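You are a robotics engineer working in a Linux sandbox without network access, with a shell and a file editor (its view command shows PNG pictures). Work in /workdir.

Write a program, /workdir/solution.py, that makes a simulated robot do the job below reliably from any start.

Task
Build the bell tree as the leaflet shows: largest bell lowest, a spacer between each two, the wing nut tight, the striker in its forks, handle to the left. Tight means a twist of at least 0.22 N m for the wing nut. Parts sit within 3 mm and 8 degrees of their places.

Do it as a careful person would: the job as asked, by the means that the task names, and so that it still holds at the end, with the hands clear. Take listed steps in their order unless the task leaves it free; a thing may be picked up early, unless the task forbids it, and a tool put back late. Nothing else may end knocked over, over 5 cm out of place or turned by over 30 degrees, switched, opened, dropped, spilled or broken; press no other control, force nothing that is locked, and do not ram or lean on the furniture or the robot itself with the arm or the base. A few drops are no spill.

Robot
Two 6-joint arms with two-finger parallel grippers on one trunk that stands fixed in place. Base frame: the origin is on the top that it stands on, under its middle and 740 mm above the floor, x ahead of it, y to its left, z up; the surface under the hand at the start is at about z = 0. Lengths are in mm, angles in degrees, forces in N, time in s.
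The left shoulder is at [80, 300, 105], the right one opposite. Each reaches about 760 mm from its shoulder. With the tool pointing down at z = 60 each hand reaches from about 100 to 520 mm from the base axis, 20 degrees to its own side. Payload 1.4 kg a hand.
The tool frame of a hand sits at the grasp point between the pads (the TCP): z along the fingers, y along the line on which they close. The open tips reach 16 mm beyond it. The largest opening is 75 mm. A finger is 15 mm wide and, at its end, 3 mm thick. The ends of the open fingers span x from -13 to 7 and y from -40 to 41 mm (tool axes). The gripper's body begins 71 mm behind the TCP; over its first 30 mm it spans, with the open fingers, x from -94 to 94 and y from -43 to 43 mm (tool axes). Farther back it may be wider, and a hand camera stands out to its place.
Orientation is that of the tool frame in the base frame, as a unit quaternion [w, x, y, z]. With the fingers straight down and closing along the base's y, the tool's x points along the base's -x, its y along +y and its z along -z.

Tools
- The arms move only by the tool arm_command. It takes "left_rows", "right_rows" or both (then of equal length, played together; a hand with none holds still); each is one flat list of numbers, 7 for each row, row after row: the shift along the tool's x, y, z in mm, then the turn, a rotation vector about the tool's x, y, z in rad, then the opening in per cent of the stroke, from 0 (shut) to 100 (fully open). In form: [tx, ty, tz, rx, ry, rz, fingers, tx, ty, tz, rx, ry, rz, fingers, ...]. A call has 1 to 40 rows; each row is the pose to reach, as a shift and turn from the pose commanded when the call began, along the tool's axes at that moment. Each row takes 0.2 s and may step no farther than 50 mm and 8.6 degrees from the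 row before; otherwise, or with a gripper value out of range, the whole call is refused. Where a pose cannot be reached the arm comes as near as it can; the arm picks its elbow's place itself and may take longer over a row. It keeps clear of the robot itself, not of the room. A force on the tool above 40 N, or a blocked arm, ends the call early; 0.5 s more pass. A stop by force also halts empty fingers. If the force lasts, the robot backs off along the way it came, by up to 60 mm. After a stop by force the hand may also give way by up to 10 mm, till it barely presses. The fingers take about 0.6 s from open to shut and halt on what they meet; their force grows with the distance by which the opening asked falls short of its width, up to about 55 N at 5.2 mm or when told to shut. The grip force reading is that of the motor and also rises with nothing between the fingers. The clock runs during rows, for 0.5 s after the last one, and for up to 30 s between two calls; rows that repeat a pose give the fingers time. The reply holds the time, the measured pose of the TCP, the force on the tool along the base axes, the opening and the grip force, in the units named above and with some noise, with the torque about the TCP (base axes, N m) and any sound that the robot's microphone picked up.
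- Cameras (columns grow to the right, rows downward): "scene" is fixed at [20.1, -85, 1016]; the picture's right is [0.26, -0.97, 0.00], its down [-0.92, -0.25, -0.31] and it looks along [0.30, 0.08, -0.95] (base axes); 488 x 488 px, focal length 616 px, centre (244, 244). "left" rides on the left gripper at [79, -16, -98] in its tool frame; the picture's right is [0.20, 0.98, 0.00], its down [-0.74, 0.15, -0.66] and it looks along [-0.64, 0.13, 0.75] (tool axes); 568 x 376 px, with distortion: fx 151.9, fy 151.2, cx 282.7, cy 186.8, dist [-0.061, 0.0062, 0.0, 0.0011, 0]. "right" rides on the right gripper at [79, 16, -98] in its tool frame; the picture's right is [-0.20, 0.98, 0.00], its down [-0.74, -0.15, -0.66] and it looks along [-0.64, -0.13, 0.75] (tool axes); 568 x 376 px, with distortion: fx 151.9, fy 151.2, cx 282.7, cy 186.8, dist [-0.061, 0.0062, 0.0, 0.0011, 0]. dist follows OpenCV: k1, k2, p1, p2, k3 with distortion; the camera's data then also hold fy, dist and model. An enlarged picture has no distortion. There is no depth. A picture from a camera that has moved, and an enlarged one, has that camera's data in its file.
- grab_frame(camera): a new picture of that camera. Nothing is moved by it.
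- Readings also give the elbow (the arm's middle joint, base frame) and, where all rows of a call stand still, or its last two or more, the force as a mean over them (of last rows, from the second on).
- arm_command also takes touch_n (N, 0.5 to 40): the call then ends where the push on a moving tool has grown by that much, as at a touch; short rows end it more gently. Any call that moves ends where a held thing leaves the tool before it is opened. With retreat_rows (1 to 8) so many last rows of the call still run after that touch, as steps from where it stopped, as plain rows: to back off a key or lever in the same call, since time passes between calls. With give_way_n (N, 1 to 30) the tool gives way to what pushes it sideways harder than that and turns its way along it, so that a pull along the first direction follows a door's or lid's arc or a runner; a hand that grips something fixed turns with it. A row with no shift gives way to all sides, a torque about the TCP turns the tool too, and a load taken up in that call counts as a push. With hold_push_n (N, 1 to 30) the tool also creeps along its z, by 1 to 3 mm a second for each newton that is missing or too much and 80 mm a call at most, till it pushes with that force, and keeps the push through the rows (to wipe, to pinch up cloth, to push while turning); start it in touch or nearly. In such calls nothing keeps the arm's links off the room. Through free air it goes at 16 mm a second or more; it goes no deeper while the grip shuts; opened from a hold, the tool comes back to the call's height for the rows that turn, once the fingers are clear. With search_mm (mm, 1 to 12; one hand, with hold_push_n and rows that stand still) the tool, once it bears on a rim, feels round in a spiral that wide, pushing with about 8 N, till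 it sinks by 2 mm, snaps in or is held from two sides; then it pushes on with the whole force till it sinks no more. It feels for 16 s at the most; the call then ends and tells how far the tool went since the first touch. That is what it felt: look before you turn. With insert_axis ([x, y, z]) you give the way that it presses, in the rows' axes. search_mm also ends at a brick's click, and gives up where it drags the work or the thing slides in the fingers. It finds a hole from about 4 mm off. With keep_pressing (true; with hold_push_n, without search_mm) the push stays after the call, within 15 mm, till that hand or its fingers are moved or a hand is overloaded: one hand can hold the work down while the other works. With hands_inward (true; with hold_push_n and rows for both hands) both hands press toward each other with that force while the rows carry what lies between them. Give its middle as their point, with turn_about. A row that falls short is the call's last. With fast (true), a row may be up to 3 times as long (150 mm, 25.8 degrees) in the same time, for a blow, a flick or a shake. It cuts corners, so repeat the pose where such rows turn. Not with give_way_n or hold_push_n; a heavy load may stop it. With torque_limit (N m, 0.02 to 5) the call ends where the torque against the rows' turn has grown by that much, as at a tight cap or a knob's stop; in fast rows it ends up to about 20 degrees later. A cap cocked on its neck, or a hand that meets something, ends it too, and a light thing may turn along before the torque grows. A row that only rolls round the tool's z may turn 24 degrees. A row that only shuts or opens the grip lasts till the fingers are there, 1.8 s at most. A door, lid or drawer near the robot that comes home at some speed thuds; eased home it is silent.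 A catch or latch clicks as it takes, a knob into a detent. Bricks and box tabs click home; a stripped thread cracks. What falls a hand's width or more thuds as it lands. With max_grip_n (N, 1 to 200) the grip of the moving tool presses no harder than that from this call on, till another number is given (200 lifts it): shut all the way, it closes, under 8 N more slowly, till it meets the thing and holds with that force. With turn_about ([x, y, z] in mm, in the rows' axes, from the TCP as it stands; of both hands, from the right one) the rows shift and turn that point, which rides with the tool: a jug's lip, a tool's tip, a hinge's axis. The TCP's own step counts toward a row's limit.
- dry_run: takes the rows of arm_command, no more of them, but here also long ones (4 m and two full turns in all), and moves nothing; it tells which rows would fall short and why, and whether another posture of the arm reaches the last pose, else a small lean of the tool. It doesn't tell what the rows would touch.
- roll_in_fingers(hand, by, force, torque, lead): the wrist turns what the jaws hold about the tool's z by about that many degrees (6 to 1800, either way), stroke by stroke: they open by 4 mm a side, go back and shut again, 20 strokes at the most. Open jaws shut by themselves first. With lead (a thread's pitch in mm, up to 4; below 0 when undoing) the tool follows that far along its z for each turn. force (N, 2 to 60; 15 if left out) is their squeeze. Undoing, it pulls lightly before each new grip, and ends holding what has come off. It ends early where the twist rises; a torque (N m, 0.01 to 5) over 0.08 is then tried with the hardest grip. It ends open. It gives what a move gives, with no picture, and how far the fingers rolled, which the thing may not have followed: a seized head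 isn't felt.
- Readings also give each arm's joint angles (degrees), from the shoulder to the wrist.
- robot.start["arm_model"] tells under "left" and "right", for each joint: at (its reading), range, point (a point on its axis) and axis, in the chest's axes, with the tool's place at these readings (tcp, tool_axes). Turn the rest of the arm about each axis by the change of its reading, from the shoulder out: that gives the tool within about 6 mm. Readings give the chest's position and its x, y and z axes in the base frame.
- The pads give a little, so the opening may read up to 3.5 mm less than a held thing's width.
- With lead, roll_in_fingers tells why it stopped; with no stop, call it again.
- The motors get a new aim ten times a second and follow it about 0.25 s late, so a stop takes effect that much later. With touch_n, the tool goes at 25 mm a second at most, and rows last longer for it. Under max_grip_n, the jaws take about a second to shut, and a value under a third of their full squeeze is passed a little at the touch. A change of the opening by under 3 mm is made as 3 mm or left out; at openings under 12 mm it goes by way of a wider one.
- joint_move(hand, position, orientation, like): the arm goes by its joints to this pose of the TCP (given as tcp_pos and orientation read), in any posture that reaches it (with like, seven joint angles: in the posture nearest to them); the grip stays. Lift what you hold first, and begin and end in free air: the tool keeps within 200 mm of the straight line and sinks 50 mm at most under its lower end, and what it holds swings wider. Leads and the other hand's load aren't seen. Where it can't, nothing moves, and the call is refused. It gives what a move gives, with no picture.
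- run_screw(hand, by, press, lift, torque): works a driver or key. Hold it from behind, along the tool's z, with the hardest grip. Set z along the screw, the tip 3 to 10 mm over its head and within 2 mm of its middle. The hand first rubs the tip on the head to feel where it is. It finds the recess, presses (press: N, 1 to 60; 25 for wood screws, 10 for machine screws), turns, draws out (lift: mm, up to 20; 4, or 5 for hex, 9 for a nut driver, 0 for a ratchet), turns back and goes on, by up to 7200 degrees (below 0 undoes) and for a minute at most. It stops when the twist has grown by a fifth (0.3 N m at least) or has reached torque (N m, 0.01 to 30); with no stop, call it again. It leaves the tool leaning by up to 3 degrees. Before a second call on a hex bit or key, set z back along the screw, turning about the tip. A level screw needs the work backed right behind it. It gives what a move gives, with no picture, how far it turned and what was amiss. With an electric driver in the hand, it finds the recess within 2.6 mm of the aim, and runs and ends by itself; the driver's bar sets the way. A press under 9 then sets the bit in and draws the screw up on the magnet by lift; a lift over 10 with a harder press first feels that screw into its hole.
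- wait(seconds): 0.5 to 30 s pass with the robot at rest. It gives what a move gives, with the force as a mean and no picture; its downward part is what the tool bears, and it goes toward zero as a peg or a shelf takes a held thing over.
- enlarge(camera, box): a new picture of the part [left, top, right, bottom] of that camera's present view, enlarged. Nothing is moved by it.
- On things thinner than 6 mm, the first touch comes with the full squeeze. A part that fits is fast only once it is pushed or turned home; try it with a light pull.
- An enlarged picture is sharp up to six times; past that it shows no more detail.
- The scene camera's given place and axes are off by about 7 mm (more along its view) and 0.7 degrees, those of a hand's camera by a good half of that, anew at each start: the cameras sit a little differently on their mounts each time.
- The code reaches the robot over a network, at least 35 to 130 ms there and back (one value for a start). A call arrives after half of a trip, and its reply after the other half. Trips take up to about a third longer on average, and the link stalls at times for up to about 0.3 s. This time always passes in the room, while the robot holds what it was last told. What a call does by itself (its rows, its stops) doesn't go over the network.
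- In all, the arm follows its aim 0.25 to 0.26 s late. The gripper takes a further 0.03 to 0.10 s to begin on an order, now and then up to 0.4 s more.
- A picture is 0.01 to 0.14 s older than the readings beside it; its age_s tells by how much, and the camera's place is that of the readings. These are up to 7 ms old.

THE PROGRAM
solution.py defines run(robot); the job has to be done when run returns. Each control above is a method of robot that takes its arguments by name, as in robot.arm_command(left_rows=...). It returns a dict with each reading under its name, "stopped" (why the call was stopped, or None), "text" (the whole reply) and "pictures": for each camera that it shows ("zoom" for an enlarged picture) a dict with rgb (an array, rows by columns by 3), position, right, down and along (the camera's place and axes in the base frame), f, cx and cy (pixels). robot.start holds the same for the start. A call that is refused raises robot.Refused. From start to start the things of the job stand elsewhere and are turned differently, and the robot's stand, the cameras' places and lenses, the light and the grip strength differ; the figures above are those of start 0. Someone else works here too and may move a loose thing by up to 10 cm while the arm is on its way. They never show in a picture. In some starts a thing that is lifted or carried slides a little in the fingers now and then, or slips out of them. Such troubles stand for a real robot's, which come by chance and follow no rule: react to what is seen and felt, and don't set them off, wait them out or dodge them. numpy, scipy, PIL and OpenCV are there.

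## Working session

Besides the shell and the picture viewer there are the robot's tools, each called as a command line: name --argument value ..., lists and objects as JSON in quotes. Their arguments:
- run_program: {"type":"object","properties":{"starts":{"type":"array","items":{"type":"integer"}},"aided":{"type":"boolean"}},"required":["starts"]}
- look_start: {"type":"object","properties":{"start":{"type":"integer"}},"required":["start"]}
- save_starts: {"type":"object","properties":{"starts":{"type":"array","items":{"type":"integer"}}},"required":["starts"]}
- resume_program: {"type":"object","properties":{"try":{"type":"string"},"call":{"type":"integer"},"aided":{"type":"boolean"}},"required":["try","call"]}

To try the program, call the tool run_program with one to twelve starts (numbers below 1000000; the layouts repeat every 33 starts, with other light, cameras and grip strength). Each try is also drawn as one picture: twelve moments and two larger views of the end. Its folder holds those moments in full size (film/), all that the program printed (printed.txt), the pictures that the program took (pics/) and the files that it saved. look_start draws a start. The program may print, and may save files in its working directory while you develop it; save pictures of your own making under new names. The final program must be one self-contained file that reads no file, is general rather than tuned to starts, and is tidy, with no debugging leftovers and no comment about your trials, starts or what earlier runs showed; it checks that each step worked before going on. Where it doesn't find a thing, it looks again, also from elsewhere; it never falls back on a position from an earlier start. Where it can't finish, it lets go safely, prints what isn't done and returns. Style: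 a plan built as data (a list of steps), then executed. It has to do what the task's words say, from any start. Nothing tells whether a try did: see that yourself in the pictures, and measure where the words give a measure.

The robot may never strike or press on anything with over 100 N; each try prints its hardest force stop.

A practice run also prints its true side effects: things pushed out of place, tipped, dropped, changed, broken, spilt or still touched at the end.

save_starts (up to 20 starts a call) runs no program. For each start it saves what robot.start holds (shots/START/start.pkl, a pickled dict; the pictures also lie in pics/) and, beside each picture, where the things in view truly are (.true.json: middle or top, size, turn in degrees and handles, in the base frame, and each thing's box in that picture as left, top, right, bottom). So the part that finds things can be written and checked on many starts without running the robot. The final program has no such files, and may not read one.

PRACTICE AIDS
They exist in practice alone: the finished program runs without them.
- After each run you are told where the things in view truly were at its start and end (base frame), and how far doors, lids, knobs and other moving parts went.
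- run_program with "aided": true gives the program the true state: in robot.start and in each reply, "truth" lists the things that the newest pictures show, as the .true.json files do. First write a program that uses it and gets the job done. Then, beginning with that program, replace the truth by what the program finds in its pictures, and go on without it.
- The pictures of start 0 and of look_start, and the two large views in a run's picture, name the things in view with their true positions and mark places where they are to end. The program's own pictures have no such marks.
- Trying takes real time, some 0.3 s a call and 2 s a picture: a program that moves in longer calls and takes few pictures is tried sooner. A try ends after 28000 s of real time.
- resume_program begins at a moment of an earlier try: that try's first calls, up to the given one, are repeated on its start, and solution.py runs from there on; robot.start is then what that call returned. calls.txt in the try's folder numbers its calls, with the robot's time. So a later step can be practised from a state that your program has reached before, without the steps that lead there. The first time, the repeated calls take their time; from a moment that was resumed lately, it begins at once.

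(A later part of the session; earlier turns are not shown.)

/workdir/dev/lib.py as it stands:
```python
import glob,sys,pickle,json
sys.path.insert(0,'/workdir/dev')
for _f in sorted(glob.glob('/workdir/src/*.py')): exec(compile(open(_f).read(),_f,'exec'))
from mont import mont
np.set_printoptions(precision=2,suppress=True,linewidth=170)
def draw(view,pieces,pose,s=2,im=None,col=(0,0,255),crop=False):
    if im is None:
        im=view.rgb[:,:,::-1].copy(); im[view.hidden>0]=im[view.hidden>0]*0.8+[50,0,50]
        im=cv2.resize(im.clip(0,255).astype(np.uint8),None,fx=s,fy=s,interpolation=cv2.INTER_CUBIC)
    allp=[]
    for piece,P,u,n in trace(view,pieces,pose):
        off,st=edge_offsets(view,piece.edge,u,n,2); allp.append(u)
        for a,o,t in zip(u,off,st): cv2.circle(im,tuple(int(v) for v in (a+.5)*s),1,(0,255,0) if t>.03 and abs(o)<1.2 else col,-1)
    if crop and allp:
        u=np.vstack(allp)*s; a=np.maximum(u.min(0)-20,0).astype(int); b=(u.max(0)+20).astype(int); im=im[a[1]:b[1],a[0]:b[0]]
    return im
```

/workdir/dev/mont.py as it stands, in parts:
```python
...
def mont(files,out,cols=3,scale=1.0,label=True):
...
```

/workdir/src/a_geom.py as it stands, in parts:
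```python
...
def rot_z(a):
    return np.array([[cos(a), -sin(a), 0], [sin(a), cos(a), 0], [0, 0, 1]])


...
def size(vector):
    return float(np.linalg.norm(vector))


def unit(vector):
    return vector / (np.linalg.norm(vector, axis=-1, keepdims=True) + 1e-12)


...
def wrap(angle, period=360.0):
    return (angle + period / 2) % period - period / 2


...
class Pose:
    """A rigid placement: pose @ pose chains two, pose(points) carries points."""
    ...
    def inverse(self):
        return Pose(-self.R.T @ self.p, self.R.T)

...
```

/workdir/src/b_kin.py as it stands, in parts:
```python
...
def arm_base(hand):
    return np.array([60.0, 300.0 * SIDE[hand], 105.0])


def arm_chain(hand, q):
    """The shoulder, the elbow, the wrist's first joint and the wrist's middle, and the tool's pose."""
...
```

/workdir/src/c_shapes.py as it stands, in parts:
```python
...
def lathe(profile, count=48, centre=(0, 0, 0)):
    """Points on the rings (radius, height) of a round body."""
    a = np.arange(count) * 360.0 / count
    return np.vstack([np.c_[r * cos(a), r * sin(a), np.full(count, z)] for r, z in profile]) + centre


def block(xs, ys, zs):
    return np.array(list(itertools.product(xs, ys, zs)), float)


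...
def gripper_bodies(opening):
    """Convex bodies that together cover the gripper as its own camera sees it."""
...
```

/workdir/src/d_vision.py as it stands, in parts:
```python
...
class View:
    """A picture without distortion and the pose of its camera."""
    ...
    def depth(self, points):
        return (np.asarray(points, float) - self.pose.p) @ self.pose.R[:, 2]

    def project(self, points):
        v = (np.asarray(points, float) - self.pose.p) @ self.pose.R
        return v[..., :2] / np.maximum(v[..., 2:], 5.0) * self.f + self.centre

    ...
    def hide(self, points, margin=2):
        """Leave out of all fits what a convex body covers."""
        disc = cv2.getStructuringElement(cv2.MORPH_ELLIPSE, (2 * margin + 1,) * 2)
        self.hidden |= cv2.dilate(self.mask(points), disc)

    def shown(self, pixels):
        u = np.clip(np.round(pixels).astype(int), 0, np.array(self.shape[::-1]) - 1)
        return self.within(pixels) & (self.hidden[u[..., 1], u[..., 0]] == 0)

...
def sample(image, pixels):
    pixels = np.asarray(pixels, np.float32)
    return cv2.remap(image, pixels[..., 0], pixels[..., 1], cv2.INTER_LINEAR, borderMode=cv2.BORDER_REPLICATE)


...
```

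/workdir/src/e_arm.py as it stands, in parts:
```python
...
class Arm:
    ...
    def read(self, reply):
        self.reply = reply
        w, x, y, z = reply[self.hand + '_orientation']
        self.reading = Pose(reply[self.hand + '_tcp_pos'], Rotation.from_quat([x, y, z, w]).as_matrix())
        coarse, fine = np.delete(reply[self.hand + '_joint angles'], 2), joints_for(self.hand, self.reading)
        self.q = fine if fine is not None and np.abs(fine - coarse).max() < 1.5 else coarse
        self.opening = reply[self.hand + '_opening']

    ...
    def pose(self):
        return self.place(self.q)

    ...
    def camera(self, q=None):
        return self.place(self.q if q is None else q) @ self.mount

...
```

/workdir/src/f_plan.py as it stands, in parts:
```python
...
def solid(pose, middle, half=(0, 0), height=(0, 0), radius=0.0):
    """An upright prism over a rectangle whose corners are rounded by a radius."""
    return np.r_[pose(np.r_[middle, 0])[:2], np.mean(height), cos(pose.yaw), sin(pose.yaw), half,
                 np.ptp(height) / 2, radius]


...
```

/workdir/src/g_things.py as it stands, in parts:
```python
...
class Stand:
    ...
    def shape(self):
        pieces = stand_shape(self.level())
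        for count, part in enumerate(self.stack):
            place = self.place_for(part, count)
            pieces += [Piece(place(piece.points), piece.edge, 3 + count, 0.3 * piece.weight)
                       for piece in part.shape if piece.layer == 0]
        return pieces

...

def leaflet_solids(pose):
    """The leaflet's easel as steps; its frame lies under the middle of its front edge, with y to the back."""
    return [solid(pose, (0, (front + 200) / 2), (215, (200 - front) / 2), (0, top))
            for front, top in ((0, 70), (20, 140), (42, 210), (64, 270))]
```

View /tmp/m.png

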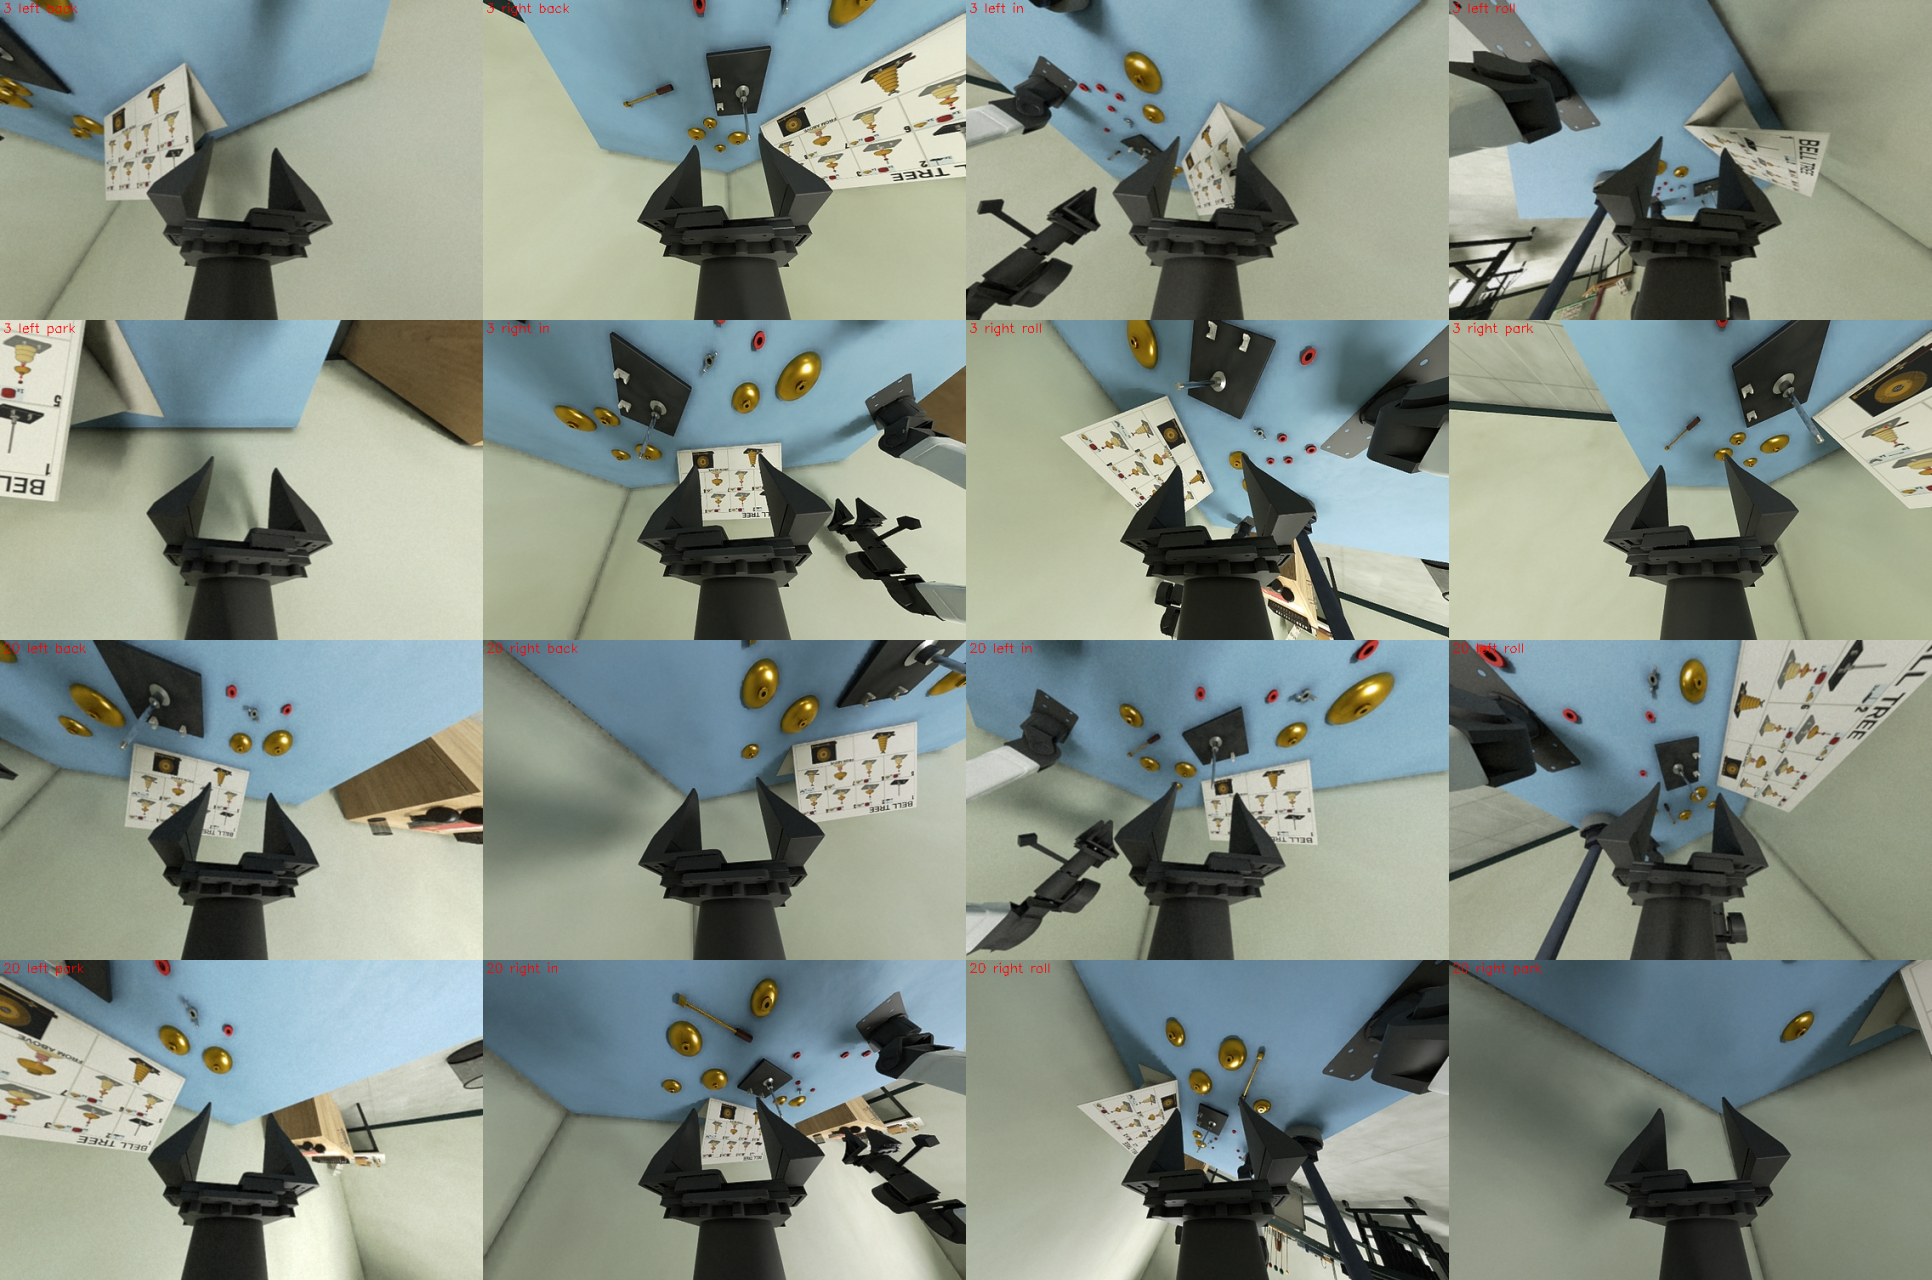

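```bash
cd /workdir
cat > dev/ov.py <<'E'
from exp import *
class Rb:
    def __init__(s,k): s.start=pickle.load(open(f'/workdir/shots/{k}/start.pkl','rb'))
KS=(0,1,3,4,13,18,20,27,28,30,31,32)
def overviews(k):
    arms=[Arm(Rb(k),h) for h in SIDE]; th={}; out=[]
    for v in pickle.load(open(f'/workdir/runs/020_start{k}/views.pkl','rb')):
        for t in v['truth'] or []: th[(t['name'],tuple(t['centre']))]=t
        for a,q in zip(arms,v['qs']): a.q=q
        a=arms[v['hand']=='right']; a.mount=Pose(*v['mount'])
        view=View(v['pic'],a.camera()); hide_robot(view,arms); out.append((v['hand']+' '+v['tag'],view))
    return out,list(th.values())
E
cat > src/h_find.py <<'E'


# ---------------------------------------------------------------- finding things in a wide picture

CELL = 4.0
MAP = np.stack(np.meshgrid(np.arange(-60, 900, CELL), np.arange(-720, 620, CELL), indexing='ij'), -1)


def hide_robot(view, arms):
    ball = unit(block(*[(-1, 0, 1)] * 3))
    bodies = [lathe([(55, 0), (55, 60)], 12), lathe([(30, 0), (30, 400)], 8)]
    for arm in arms:
        foot = arm_base(arm.hand)
        joints = [foot, *arm_chain(arm.hand, arm.q + arm.errors[:6])[0]]
        bodies += [block((-42, 42), (-102, 102), (-70, -62)) + foot, lathe([(48, -70), (48, 0)], 12, foot)]
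        bodies += [np.vstack([a + 42 * ball, b + 42 * ball]) for a, b in zip(joints, joints[1:])]
        bodies += [arm.pose(body) for body in gripper_bodies(arm.opening)]
    for body in bodies:
        if view.depth(body).min() > -40:
            view.hide(body)
    return view


def surfaces(view):
    """Which pixels show the table's colour, and which show something dark, pale, golden or red."""
    rgb = cv2.GaussianBlur(view.rgb, (0, 0), 0.7) + 8
    logs = np.log(rgb)
    blue, green, light = logs[..., 2] - logs[..., 0], logs[..., 1] - logs[..., 0], np.log(rgb.mean(2))
    rays = view.rays(np.stack(np.meshgrid(*map(np.arange, view.shape[::-1])), -1))
    below = (rays[..., 2] < -0.5) & (view.hidden == 0)
    if below.sum() < 500:
        below = view.hidden == 0
    bluest = below & (blue > np.percentile(blue[below], 60))
    blue, green, light = (image - np.median(image[bluest]) for image in (blue, green, light))
    red = (green < -0.55) & (green < 0.62 * blue)
    gold = (blue < -1.0) & ~red
    table = (blue > -0.2) & (light > -1.1)
    return {'table': table, 'red': red, 'gold': gold, 'blue': blue, 'light': light,
            'dark': ~table & ~red & ~gold & (light < -0.55), 'pale': ~table & (light > -0.45)}
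E
cat > /tmp/t.py <<'E'
import sys; sys.path.insert(0,'dev')
from ov import *
ims=[]
for k in KS:
    vs,th=overviews(k)
    for n,v in vs:
        if n in (('right in','left roll')[k%2],):
            s=surfaces(v); im=v.rgb[:,:,::-1].astype(np.uint8); o=np.full_like(im,128)
            for c,col in dict(table=(255,150,50),pale=(255,255,255),dark=(0,0,0),red=(0,0,255),gold=(0,200,255)).items(): o[s[c]]=col
            o[v.hidden>0]=o[v.hidden>0]*.5+[60,0,60]
            ims.append(np.vstack([im[:230],o[:230]]))
mont(ims,'/tmp/m.png',4,0.85)
E
python3 /tmp/t.py
```

```text
(no output)
```

View /tmp/m.png

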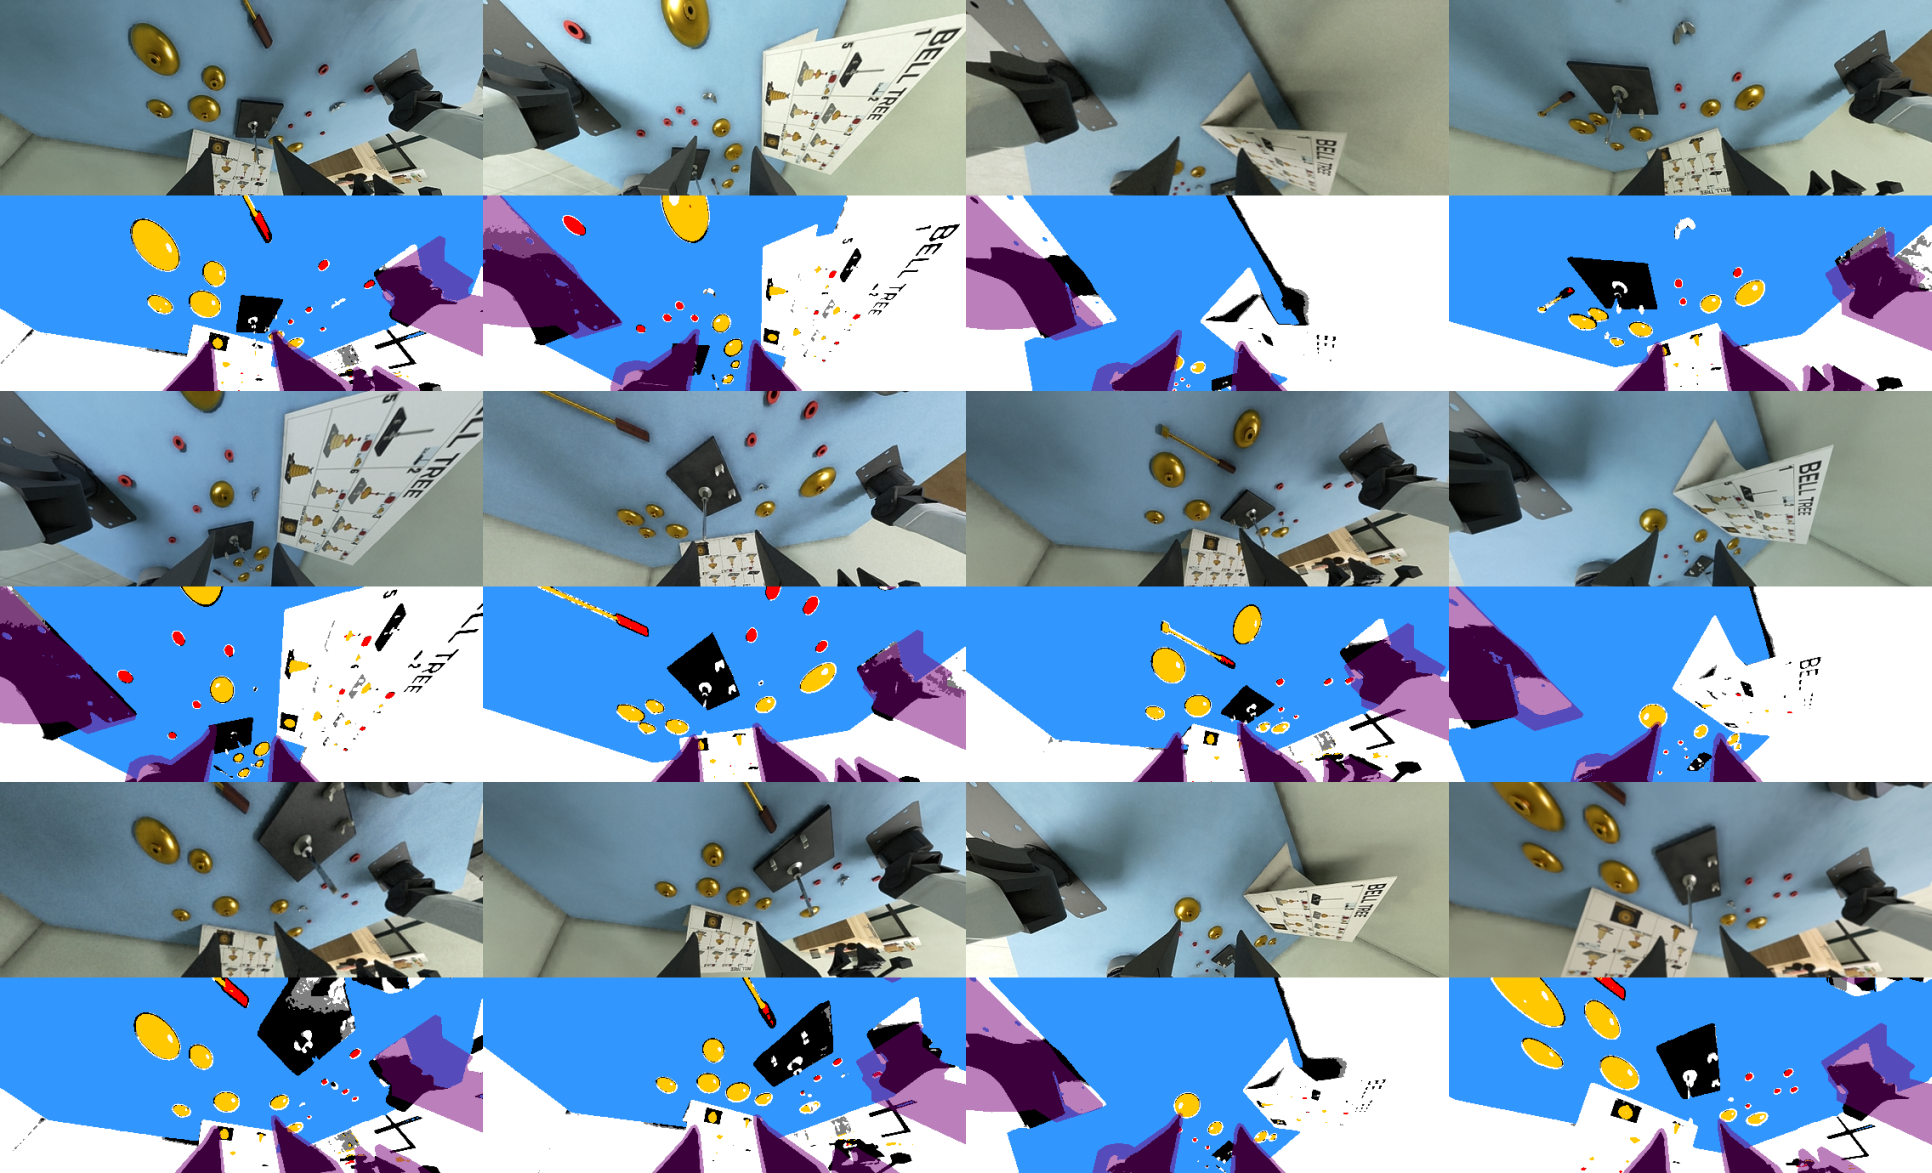

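```bash
cd /workdir; python3 - <<'E'
s=open('src/h_find.py').read()
s=s[:s.index('def surfaces')]+'''def surfaces(view):
    """Which pixels show the table, which something golden or red, and which stand out from what is around them."""
    rgb = cv2.GaussianBlur(view.rgb, (0, 0), 0.7) + 8
    logs = np.log(rgb)
    blue, green, light = logs[..., 2] - logs[..., 0], logs[..., 1] - logs[..., 0], np.log(rgb.mean(2))
    rays = view.rays(np.stack(np.meshgrid(*map(np.arange, view.shape[::-1])), -1))
    below = (rays[..., 2] < np.percentile(rays[..., 2], 40)) & (view.hidden == 0)
    bluest = below & (blue >= np.percentile(blue[below], 60))
    local = light - cv2.medianBlur(np.uint8(light * 45), 25) / 45
    blue, green, light = (image - np.median(image[bluest]) for image in (blue, green, light))
    red = (green < -0.55) & (green < 0.62 * blue)
    table = (blue > -0.2) & (light > -1.1)
    return {'table': table, 'red': red, 'gold': (blue < -1.0) & ~red, 'odd': ~table | (np.abs(local) > 0.17)}


def from_above(view, image, height, farthest=900):
    """A picture laid out on the map at some height, with 0 where it shows nothing."""
    points = np.dstack([MAP, np.full(MAP.shape[:2], height)])
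    pixels = view.project(points)
    known = view.shown(pixels) & (view.depth(points) > 30) & (np.linalg.norm(MAP - view.pose.p[:2], axis=2) < farthest)
    return sample(np.float32(image), pixels) * known


def best_match(evidence, pattern, yaws):
    """Where rectangles (xs, ys, weight) best fit a map: the score and the pose."""
    half = int(max(np.hypot(np.abs(xs).max(), np.abs(ys).max()) for xs, ys, _ in pattern) / CELL)
    grid = np.stack(np.meshgrid(*[np.arange(-half, half + 1) * CELL] * 2, indexing='ij'), -1)
    best = (-np.inf, None)
    for yaw in yaws:
        x, y = (grid @ rot_z(yaw)[:2, :2]).transpose(2, 0, 1)
        areas = [((x > xs[0]) & (x < xs[1]) & (y > ys[0]) & (y < ys[1]), weight) for xs, ys, weight in pattern]
        kernel = np.float32(sum(area * weight / area.sum() for area, weight in areas))
        scores = cv2.filter2D(np.float32(evidence), -1, kernel, borderType=cv2.BORDER_CONSTANT)
        if scores.max() > best[0]:
            best = (scores.max(), Pose([*MAP[np.unravel_index(scores.argmax(), scores.shape)], 0], rot_z(yaw)))
    return best


def guess_stand(view):
    """The stand's pose, but for half a turn, or None."""
    x, y = PLATE[:2]
    pattern = [((-x, x), (-y, y), 1.0), ((-x, x), (y + 5, y + 30), -0.25), ((-x, x), (-y - 30, -y - 5), -0.25),
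               ((x + 5, x + 30), (-y, y), -0.25), ((-x - 30, -x - 5), (-y, y), -0.25)]
    seen = surfaces(view)
    plate = np.where(seen['table'], -1.0, np.where(seen['gold'] | seen['red'], 0.0, 1.0))
    score, pose = best_match(from_above(view, plate, PLATE[2] / 2, 560), pattern, range(0, 180, 6))
    return pose if score > 1.2 else None


def guess_leaflet(views):
    """The leaflet's pose, by the edge that it makes on the table and the free table at both its ends."""
    pattern = [((-205, 205), (8, 48), 1.0), ((-205, 205), (-48, -8), -1.0),
               ((-280, -220), (-10, 30), -0.5), ((220, 280), (-10, 30), -0.5)]
    evidence = sum(from_above(view, np.where(surfaces(view)['table'], -1.0, 1.0), 0) for view in views)
    score, pose = best_match(np.clip(evidence, -1, 1), pattern, range(-170, -9, 4))
    return pose if score > 1.2 else None,score
'''
open('src/h_find.py','w').write(s)
E
cat > /tmp/t.py <<'E'
import sys; sys.path.insert(0,'dev')
from ov import *
for k in KS:
    vs,th=overviews(k); w=W(Rb(k),k); s=''
    for n,v in vs:
        if n.split()[1] in ('back','in'):
            p=guess_stand(v); s+=' | none' if p is None else ' | %d %d'%(size(p.p-w.stand.pose.p),wrap(p.yaw-w.stand.pose.yaw,180))
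    sc=hide_robot(View(w.robot.start['pictures']['scene']),w.arms.values())
    for views in ([sc],[v for n,v in vs if n.split()[1] in ('back',)],[sc]+[v for n,v in vs if n.split()[1] in ('back',)]):
        p,score=guess_leaflet(views); s+='  L %.1f'%score+('' if p is None else ' %s %d'%(w.leaflet.inverse()(p.p)[:2].round(),wrap(p.yaw-w.leaflet.yaw)))
    print(k,s)
E
time python3 /tmp/t.py
```

```text
0  | 53 -87 | 10 3 | 56 3 | 20 3  L 2.6 [ 25. -10.] -1  L 2.0 [ 171. -125.] 23  L 2.5 [-225.   98.] -69
1  | none | none | 32 3 | 8 3  L 2.8 [12. 12.] 3  L 2.3 [-2. -3.] -1  L 3.0 [-1.  9.] -1
3  | none | 17 -1 | none | 24 -1  L 1.7 [-121. -346.] -60  L 2.7 [-9. 33.] -8  L 2.7 [-3. 28.] -4
4  | none | 7 2 | 397 -52 | 13 2  L 3.0 [ 4. 14.] 1  L 2.7 [-10.  -1.] -7  L 2.8 [-12.   2.] -7
13  | 47 -85 | 286 17 | 20 -1 | 8 5  L 2.5 [-7. -8.] 2  L 2.1 [ 753. -151.] -82  L 3.0 [-7. -8.] 2
18  | none | 15 -3 | 29 3 | 17 -3  L 1.8 [-198. -166.] 29  L 2.6 [113.   9.] 5  L 2.6 [99.  5.] 5
20  | 7 -1 | 262 -85 | 5 -1 | 10 -1  L 1.6 [-241. -322.] -71  L 2.6 [ 13. -15.] 1  L 2.6 [ 13. -15.] 1
27  | 483 3 | 44 9 | 487 3 | 33 3  L 1.4 [-129. -246.] -46  L 2.1 [-48. -18.] -2  L 2.3 [-51. -10.] -6
28  | none | none | 4 1 | 33 -5  L 1.7 [ -57. -273.] 73  L 2.0 [261.  87.] 33  L 2.1 [75. 17.] 13
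30  | none | none | 31 -2 | 41 -2  L 2.1 [-70.   2.] -10  L 2.1 [ 640. -137.] -74  L 2.4 [ -5. -20.] 2
31  | 413 -71 | 27 -5 | none | 29 1  L 1.2  L 2.2 [ 140. -308.] 21  L 2.2 [ 140. -308.] 21
32  | 279 -54 | 41 0 | 40 0 | 34 0  L 1.1  L 2.2 [215.  91.] 75  L 2.2 [215.  91.] 75
real	1m20.288s
user	1m19.923s
sys	0m0.488s
```

```bash
cd /workdir; cat > /tmp/t.py <<'E'
import sys; sys.path.insert(0,'dev')
from ov import *
ims=[]
for k in (4,14,15,21,31,2):
    w=W(Rb(k),k); v=View(w.robot.start['pictures']['scene']); im=v.rgb[:,:,::-1].astype(np.uint8).copy()
    for d,col in ((96,(0,0,255)),(134,(0,255,0))):
        P=w.leaflet([(-210,0,0),(210,0,0),(210,d,265),(-210,d,265)]); cv2.polylines(im,[v.project(P).astype(np.int32)],True,col,1)
    ims.append(im)
mont(ims,'/tmp/m.png',3,1)
E
time python3 /tmp/t.py
```

```text
real	0m0.:00s
user	0m0.973s
sys	0m0.151s
```

View /tmp/m.png

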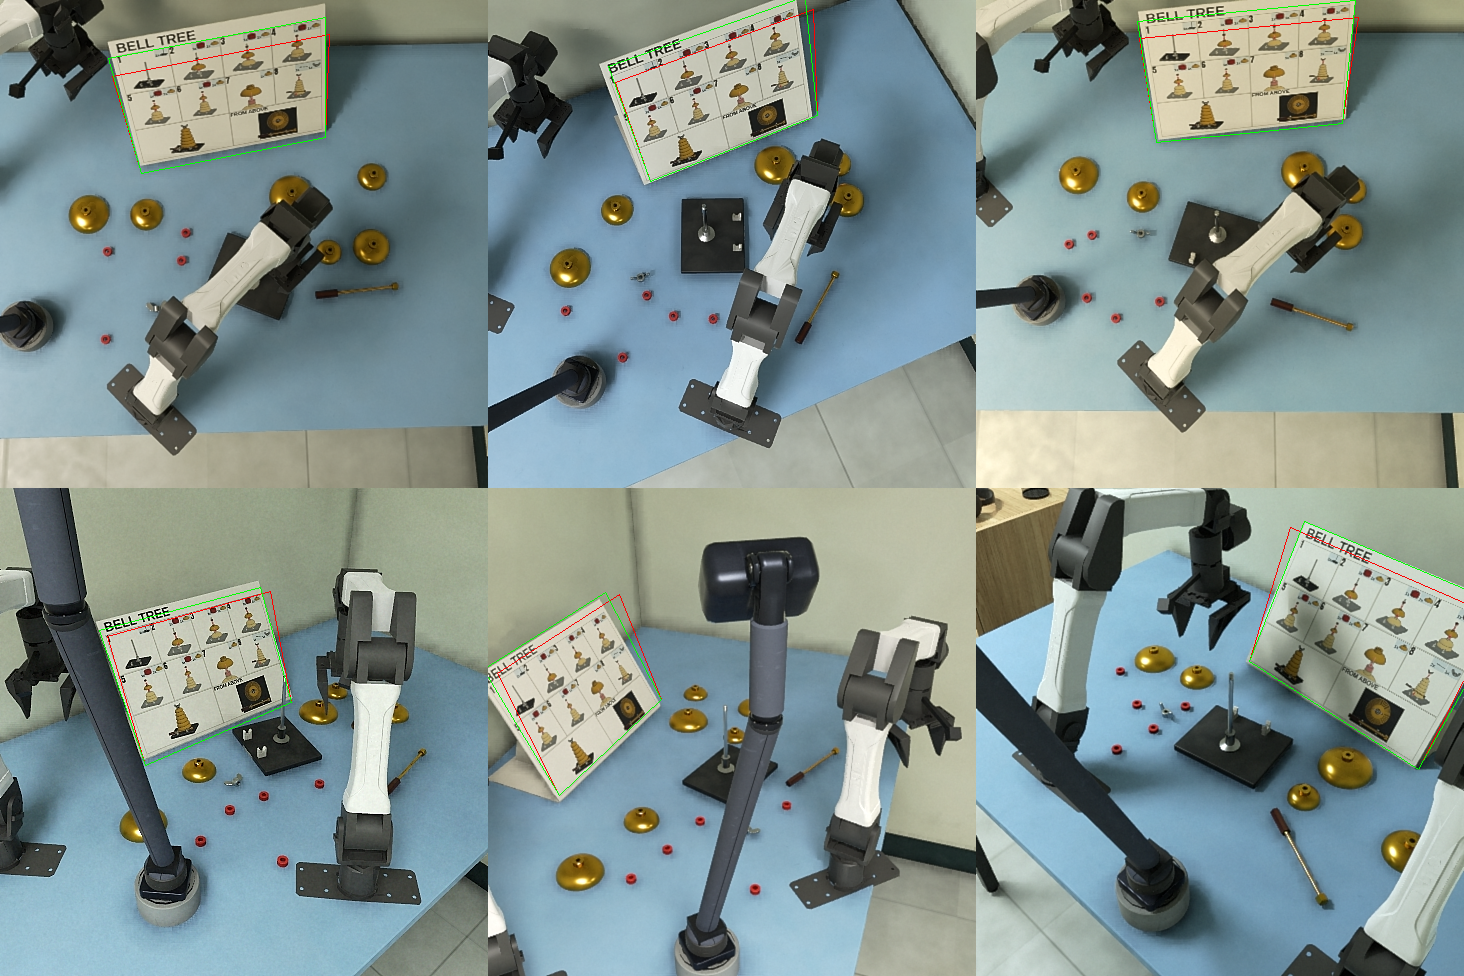

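```bash
cd /workdir; python3 - <<'E'
s=open('src/h_find.py').read()
s=s.replace('''CELL = 4.0
MAP = np.stack(np.meshgrid(np.arange(-60, 900, CELL), np.arange(-720, 620, CELL), indexing='ij'), -1)


''','')
s=s[:s.index('def surfaces')]+'''def surfaces(view):
    """Which pixels show the table, which something golden or red, and which stand out from what is around them."""
    rgb = cv2.GaussianBlur(view.rgb, (0, 0), 0.7) + 8
    logs = np.log(rgb)
    blue, green, light = logs[..., 2] - logs[..., 0], logs[..., 1] - logs[..., 0], np.log(rgb.mean(2))
    rays = view.rays(np.stack(np.meshgrid(*map(np.arange, view.shape[::-1])), -1))
    below = (rays[..., 2] < np.percentile(rays[..., 2], 40)) & (view.hidden == 0)
    bluest = below & (blue >= np.percentile(blue[below], 60))
    local = light - cv2.medianBlur(np.uint8(light * 45), 25) / 45
    blue, green, light = (image - np.median(image[bluest]) for image in (blue, green, light))
    red = (green < -0.55) & (green < 0.62 * blue)
    return {'table': (blue > -0.2) & (light > -1.1), 'red': red, 'gold': (blue < -1.0) & ~red,
            'pale': light > -0.3, 'speck': np.abs(local) > 0.17}


def search(probes, xs, ys, yaws):
    """The pose on the table at which groups of points meet the most evidence, and its score.

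    A probe is (points, weight, [(view, evidence)]); evidence runs from -1 to 1.
    """
    def scores(places, yaw):
        total = 0
        for points, weight, pictures in probes:
            world = np.float32(places[:, None] + points @ rot_z(yaw).T)
            found = sum(sample(evidence, view.project(world)) for view, evidence in pictures)
            total = total + weight * np.clip(found, -1, 1).mean(1)
        return total

    for _ in range(2):
        places = block(xs, ys, [0])
        table = np.array([scores(places, yaw) for yaw in yaws])
        i, j = np.unravel_index(table.argmax(), table.shape)
        pose = Pose(places[j], rot_z(yaws[i]))
        xs, ys, yaws = (best + (values[1] - values[0]) * np.linspace(-1.2, 1.2, 9)
                        for best, values in zip((*pose.p[:2], pose.yaw), (xs, ys, yaws)))
    return pose, table.max()


def evidence(view, values):
    """A blurred picture of evidence, which is 0 where the view shows nothing."""
    image = cv2.GaussianBlur(np.float32(values), (0, 0), 1.5) * (view.hidden == 0)
    image[[0, -1]] = image[:, [0, -1]] = 0
    return view, image


def guess_stand(view):
    """The stand's pose, but for half a turn, or None."""
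    seen = surfaces(view)
    plate = [evidence(view, np.where(seen['table'], -1, np.where(seen['gold'] | seen['red'], 0, 1 - 0.5 * seen['pale'])))]
    xs, ys = np.linspace(-70, 70, 4), np.linspace(-54, 54, 4)
    around = np.vstack([block(xs, (-88, 88), [5]), block((-105, 105), ys, [5])])
    x, y = view.pose.p[:2]
    pose, score = search([(block(xs, ys, [10]), 1, plate), (around, -1, plate)],
                         np.arange(70, x + 480, 15), np.arange(y - 480, y + 480, 15), np.arange(0, 180, 12))
    return pose if score > 1.2 else None


def guess_leaflet(views):
    """The leaflet's pose, by its print and by the free table before and beside it, or None."""
    printed, table = [], []
    for view in views:
        seen = surfaces(view)
        specks = cv2.blur(np.float32(seen['speck'] & ~seen['table'] & (view.hidden == 0)), (15, 15))
        paper = cv2.blur(np.float32(seen['pale'] & ~seen['table']), (15, 15)) > 0.4
        printed.append(evidence(view, np.where(seen['table'], -1, np.where(paper & (specks > 0.03), 1, -0.2))))
        table.append(evidence(view, np.where(seen['table'], 1, -1)))
    xs = np.linspace(-190, 190, 7)
    face = block(xs, [0], np.linspace(30, 235, 4))
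    ends = block((-240, 240), [0], (0, 30, 90, 150, 210))
    face[:, 1], ends[:, 1] = LEAFLET_SLOPE * face[:, 2], LEAFLET_SLOPE * ends[:, 2]
    pose, score = search([(face, 1.5, printed), (ends, -0.7, printed), (block(xs, [-18], [0]), 0.5, table),
                          (block(xs, [12], [8]), -0.5, table)],
                         np.arange(250, 750, 25), np.arange(-400, 450, 25), np.arange(-150, -9, 10))
    return pose if score > 1.2 else None,score
'''
open('src/h_find.py','w').write(s)
s=open('src/g_things.py').read()
s=s[:s.index('def leaflet_solids')]+'''LEAFLET_SLOPE = 0.57


def leaflet_solids(pose):
    """The leaflet's easel as steps; its frame lies under the middle of its front edge, with y to the back."""
    fronts = np.arange(0, 265, 53) * LEAFLET_SLOPE
    return [solid(pose, (0, (front + 200) / 2), (220, (200 - front) / 2), (0, front / LEAFLET_SLOPE + 56))
            for front in fronts]
'''
open('src/g_things.py','w').write(s)
E
cat > /tmp/t.py <<'E'
import sys; sys.path.insert(0,'dev')
from ov import *
for k in KS:
    vs,th=overviews(k); w=W(Rb(k),k); s=''
    for n,v in vs:
        if n.split()[1] in ('back','in'):
            p=guess_stand(v); s+=' | none' if p is None else ' | %d %d'%(size(p.p-w.stand.pose.p),wrap(p.yaw-w.stand.pose.yaw,180))
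    sc=hide_robot(View(w.robot.start['pictures']['scene']),w.arms.values())
    for views in ([sc],[v for n,v in vs if n.split()[1] in ('back',)],[sc]+[v for n,v in vs if n.split()[1] in ('back',)]):
        p,score=guess_leaflet(views); s+='  L %.1f'%score+('' if p is None else ' %s %d'%(w.leaflet.inverse()(p.p)[:2].round(),wrap(p.yaw-w.leaflet.yaw)))
    print(k,s)
E
time OMP_NUM_THREADS=1 python3 /tmp/t.py
```

```text
0  | 68 3 | 16 6 | 53 3 | 22 3  L 2.7 [ 28. -20.] 2  L 2.0 [-33.  22.] -7  L 2.4 [-4. -1.] -1
1  | none | none | 34 3 | 9 3  L 2.5 [5. 5.] -2  L 2.5 [-0.  1.] -1  L 2.9 [16. 14.] 2
3  | none | 15 -3 | none | 26 -3  L 2.8 [-15.  -1.] 0  L 2.3 [15. 27.] -3  L 2.7 [-12.  28.] -3
4  | none | 7 0 | none | 14 -4  L 2.8 [-11.  11.] -2  L 2.4 [12. -0.] -2  L 2.9 [7. 6.] -2
13  | 33 2 | none | 22 6 | 6 3  L 2.5 [ -2. -16.] -2  L 2.2 [-12.   1.] 1  L 2.8 [-5. -9.] 4
18  | 17 0 | 23 0 | 27 3 | 18 0  L 2.4 [-11.   4.] 1  L 2.5 [ 6. 10.] -2  L 2.7 [2. 4.] -2
20  | 5 -4 | 41 -8 | 1 -1 | 12 -1  L 1.4 [1. 2.] 2  L 2.6 [  5. -15.] -1  L 2.8 [  5. -15.] -1
27  | 491 5 | 51 1 | 26 4 | 43 89  L 2.5 [-11. -11.] -2  L 1.9 [-17.  -6.] 1  L 2.6 [-28.  -7.] -5
28  | none | none | 3 1 | 41 1  L 2.0 [46.  1.] 6  L 2.2 [19. 29.] 0  L 2.7 [25. 11.] 3
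30  | none | none | 38 -6 | 45 0  L 2.1 [ 11. -11.] 2  L 2.0 [ 5. 14.] -4  L 2.6 [21. -3.] -1
31  | none | 29 1 | none | 27 1  L 2.8 [-31. -15.] -2  L 1.9 [-2. 26.] 4  L 2.5 [-36. -20.] -2
32  | none | 44 0 | 50 0 | 42 -3  L 1.8 [76. 13.] 7  L 2.0 [-2. 36.] -3  L 2.2 [24.  9.] 3
real	0m18.134s
user	0m17.537s
sys	0m0.509s
```

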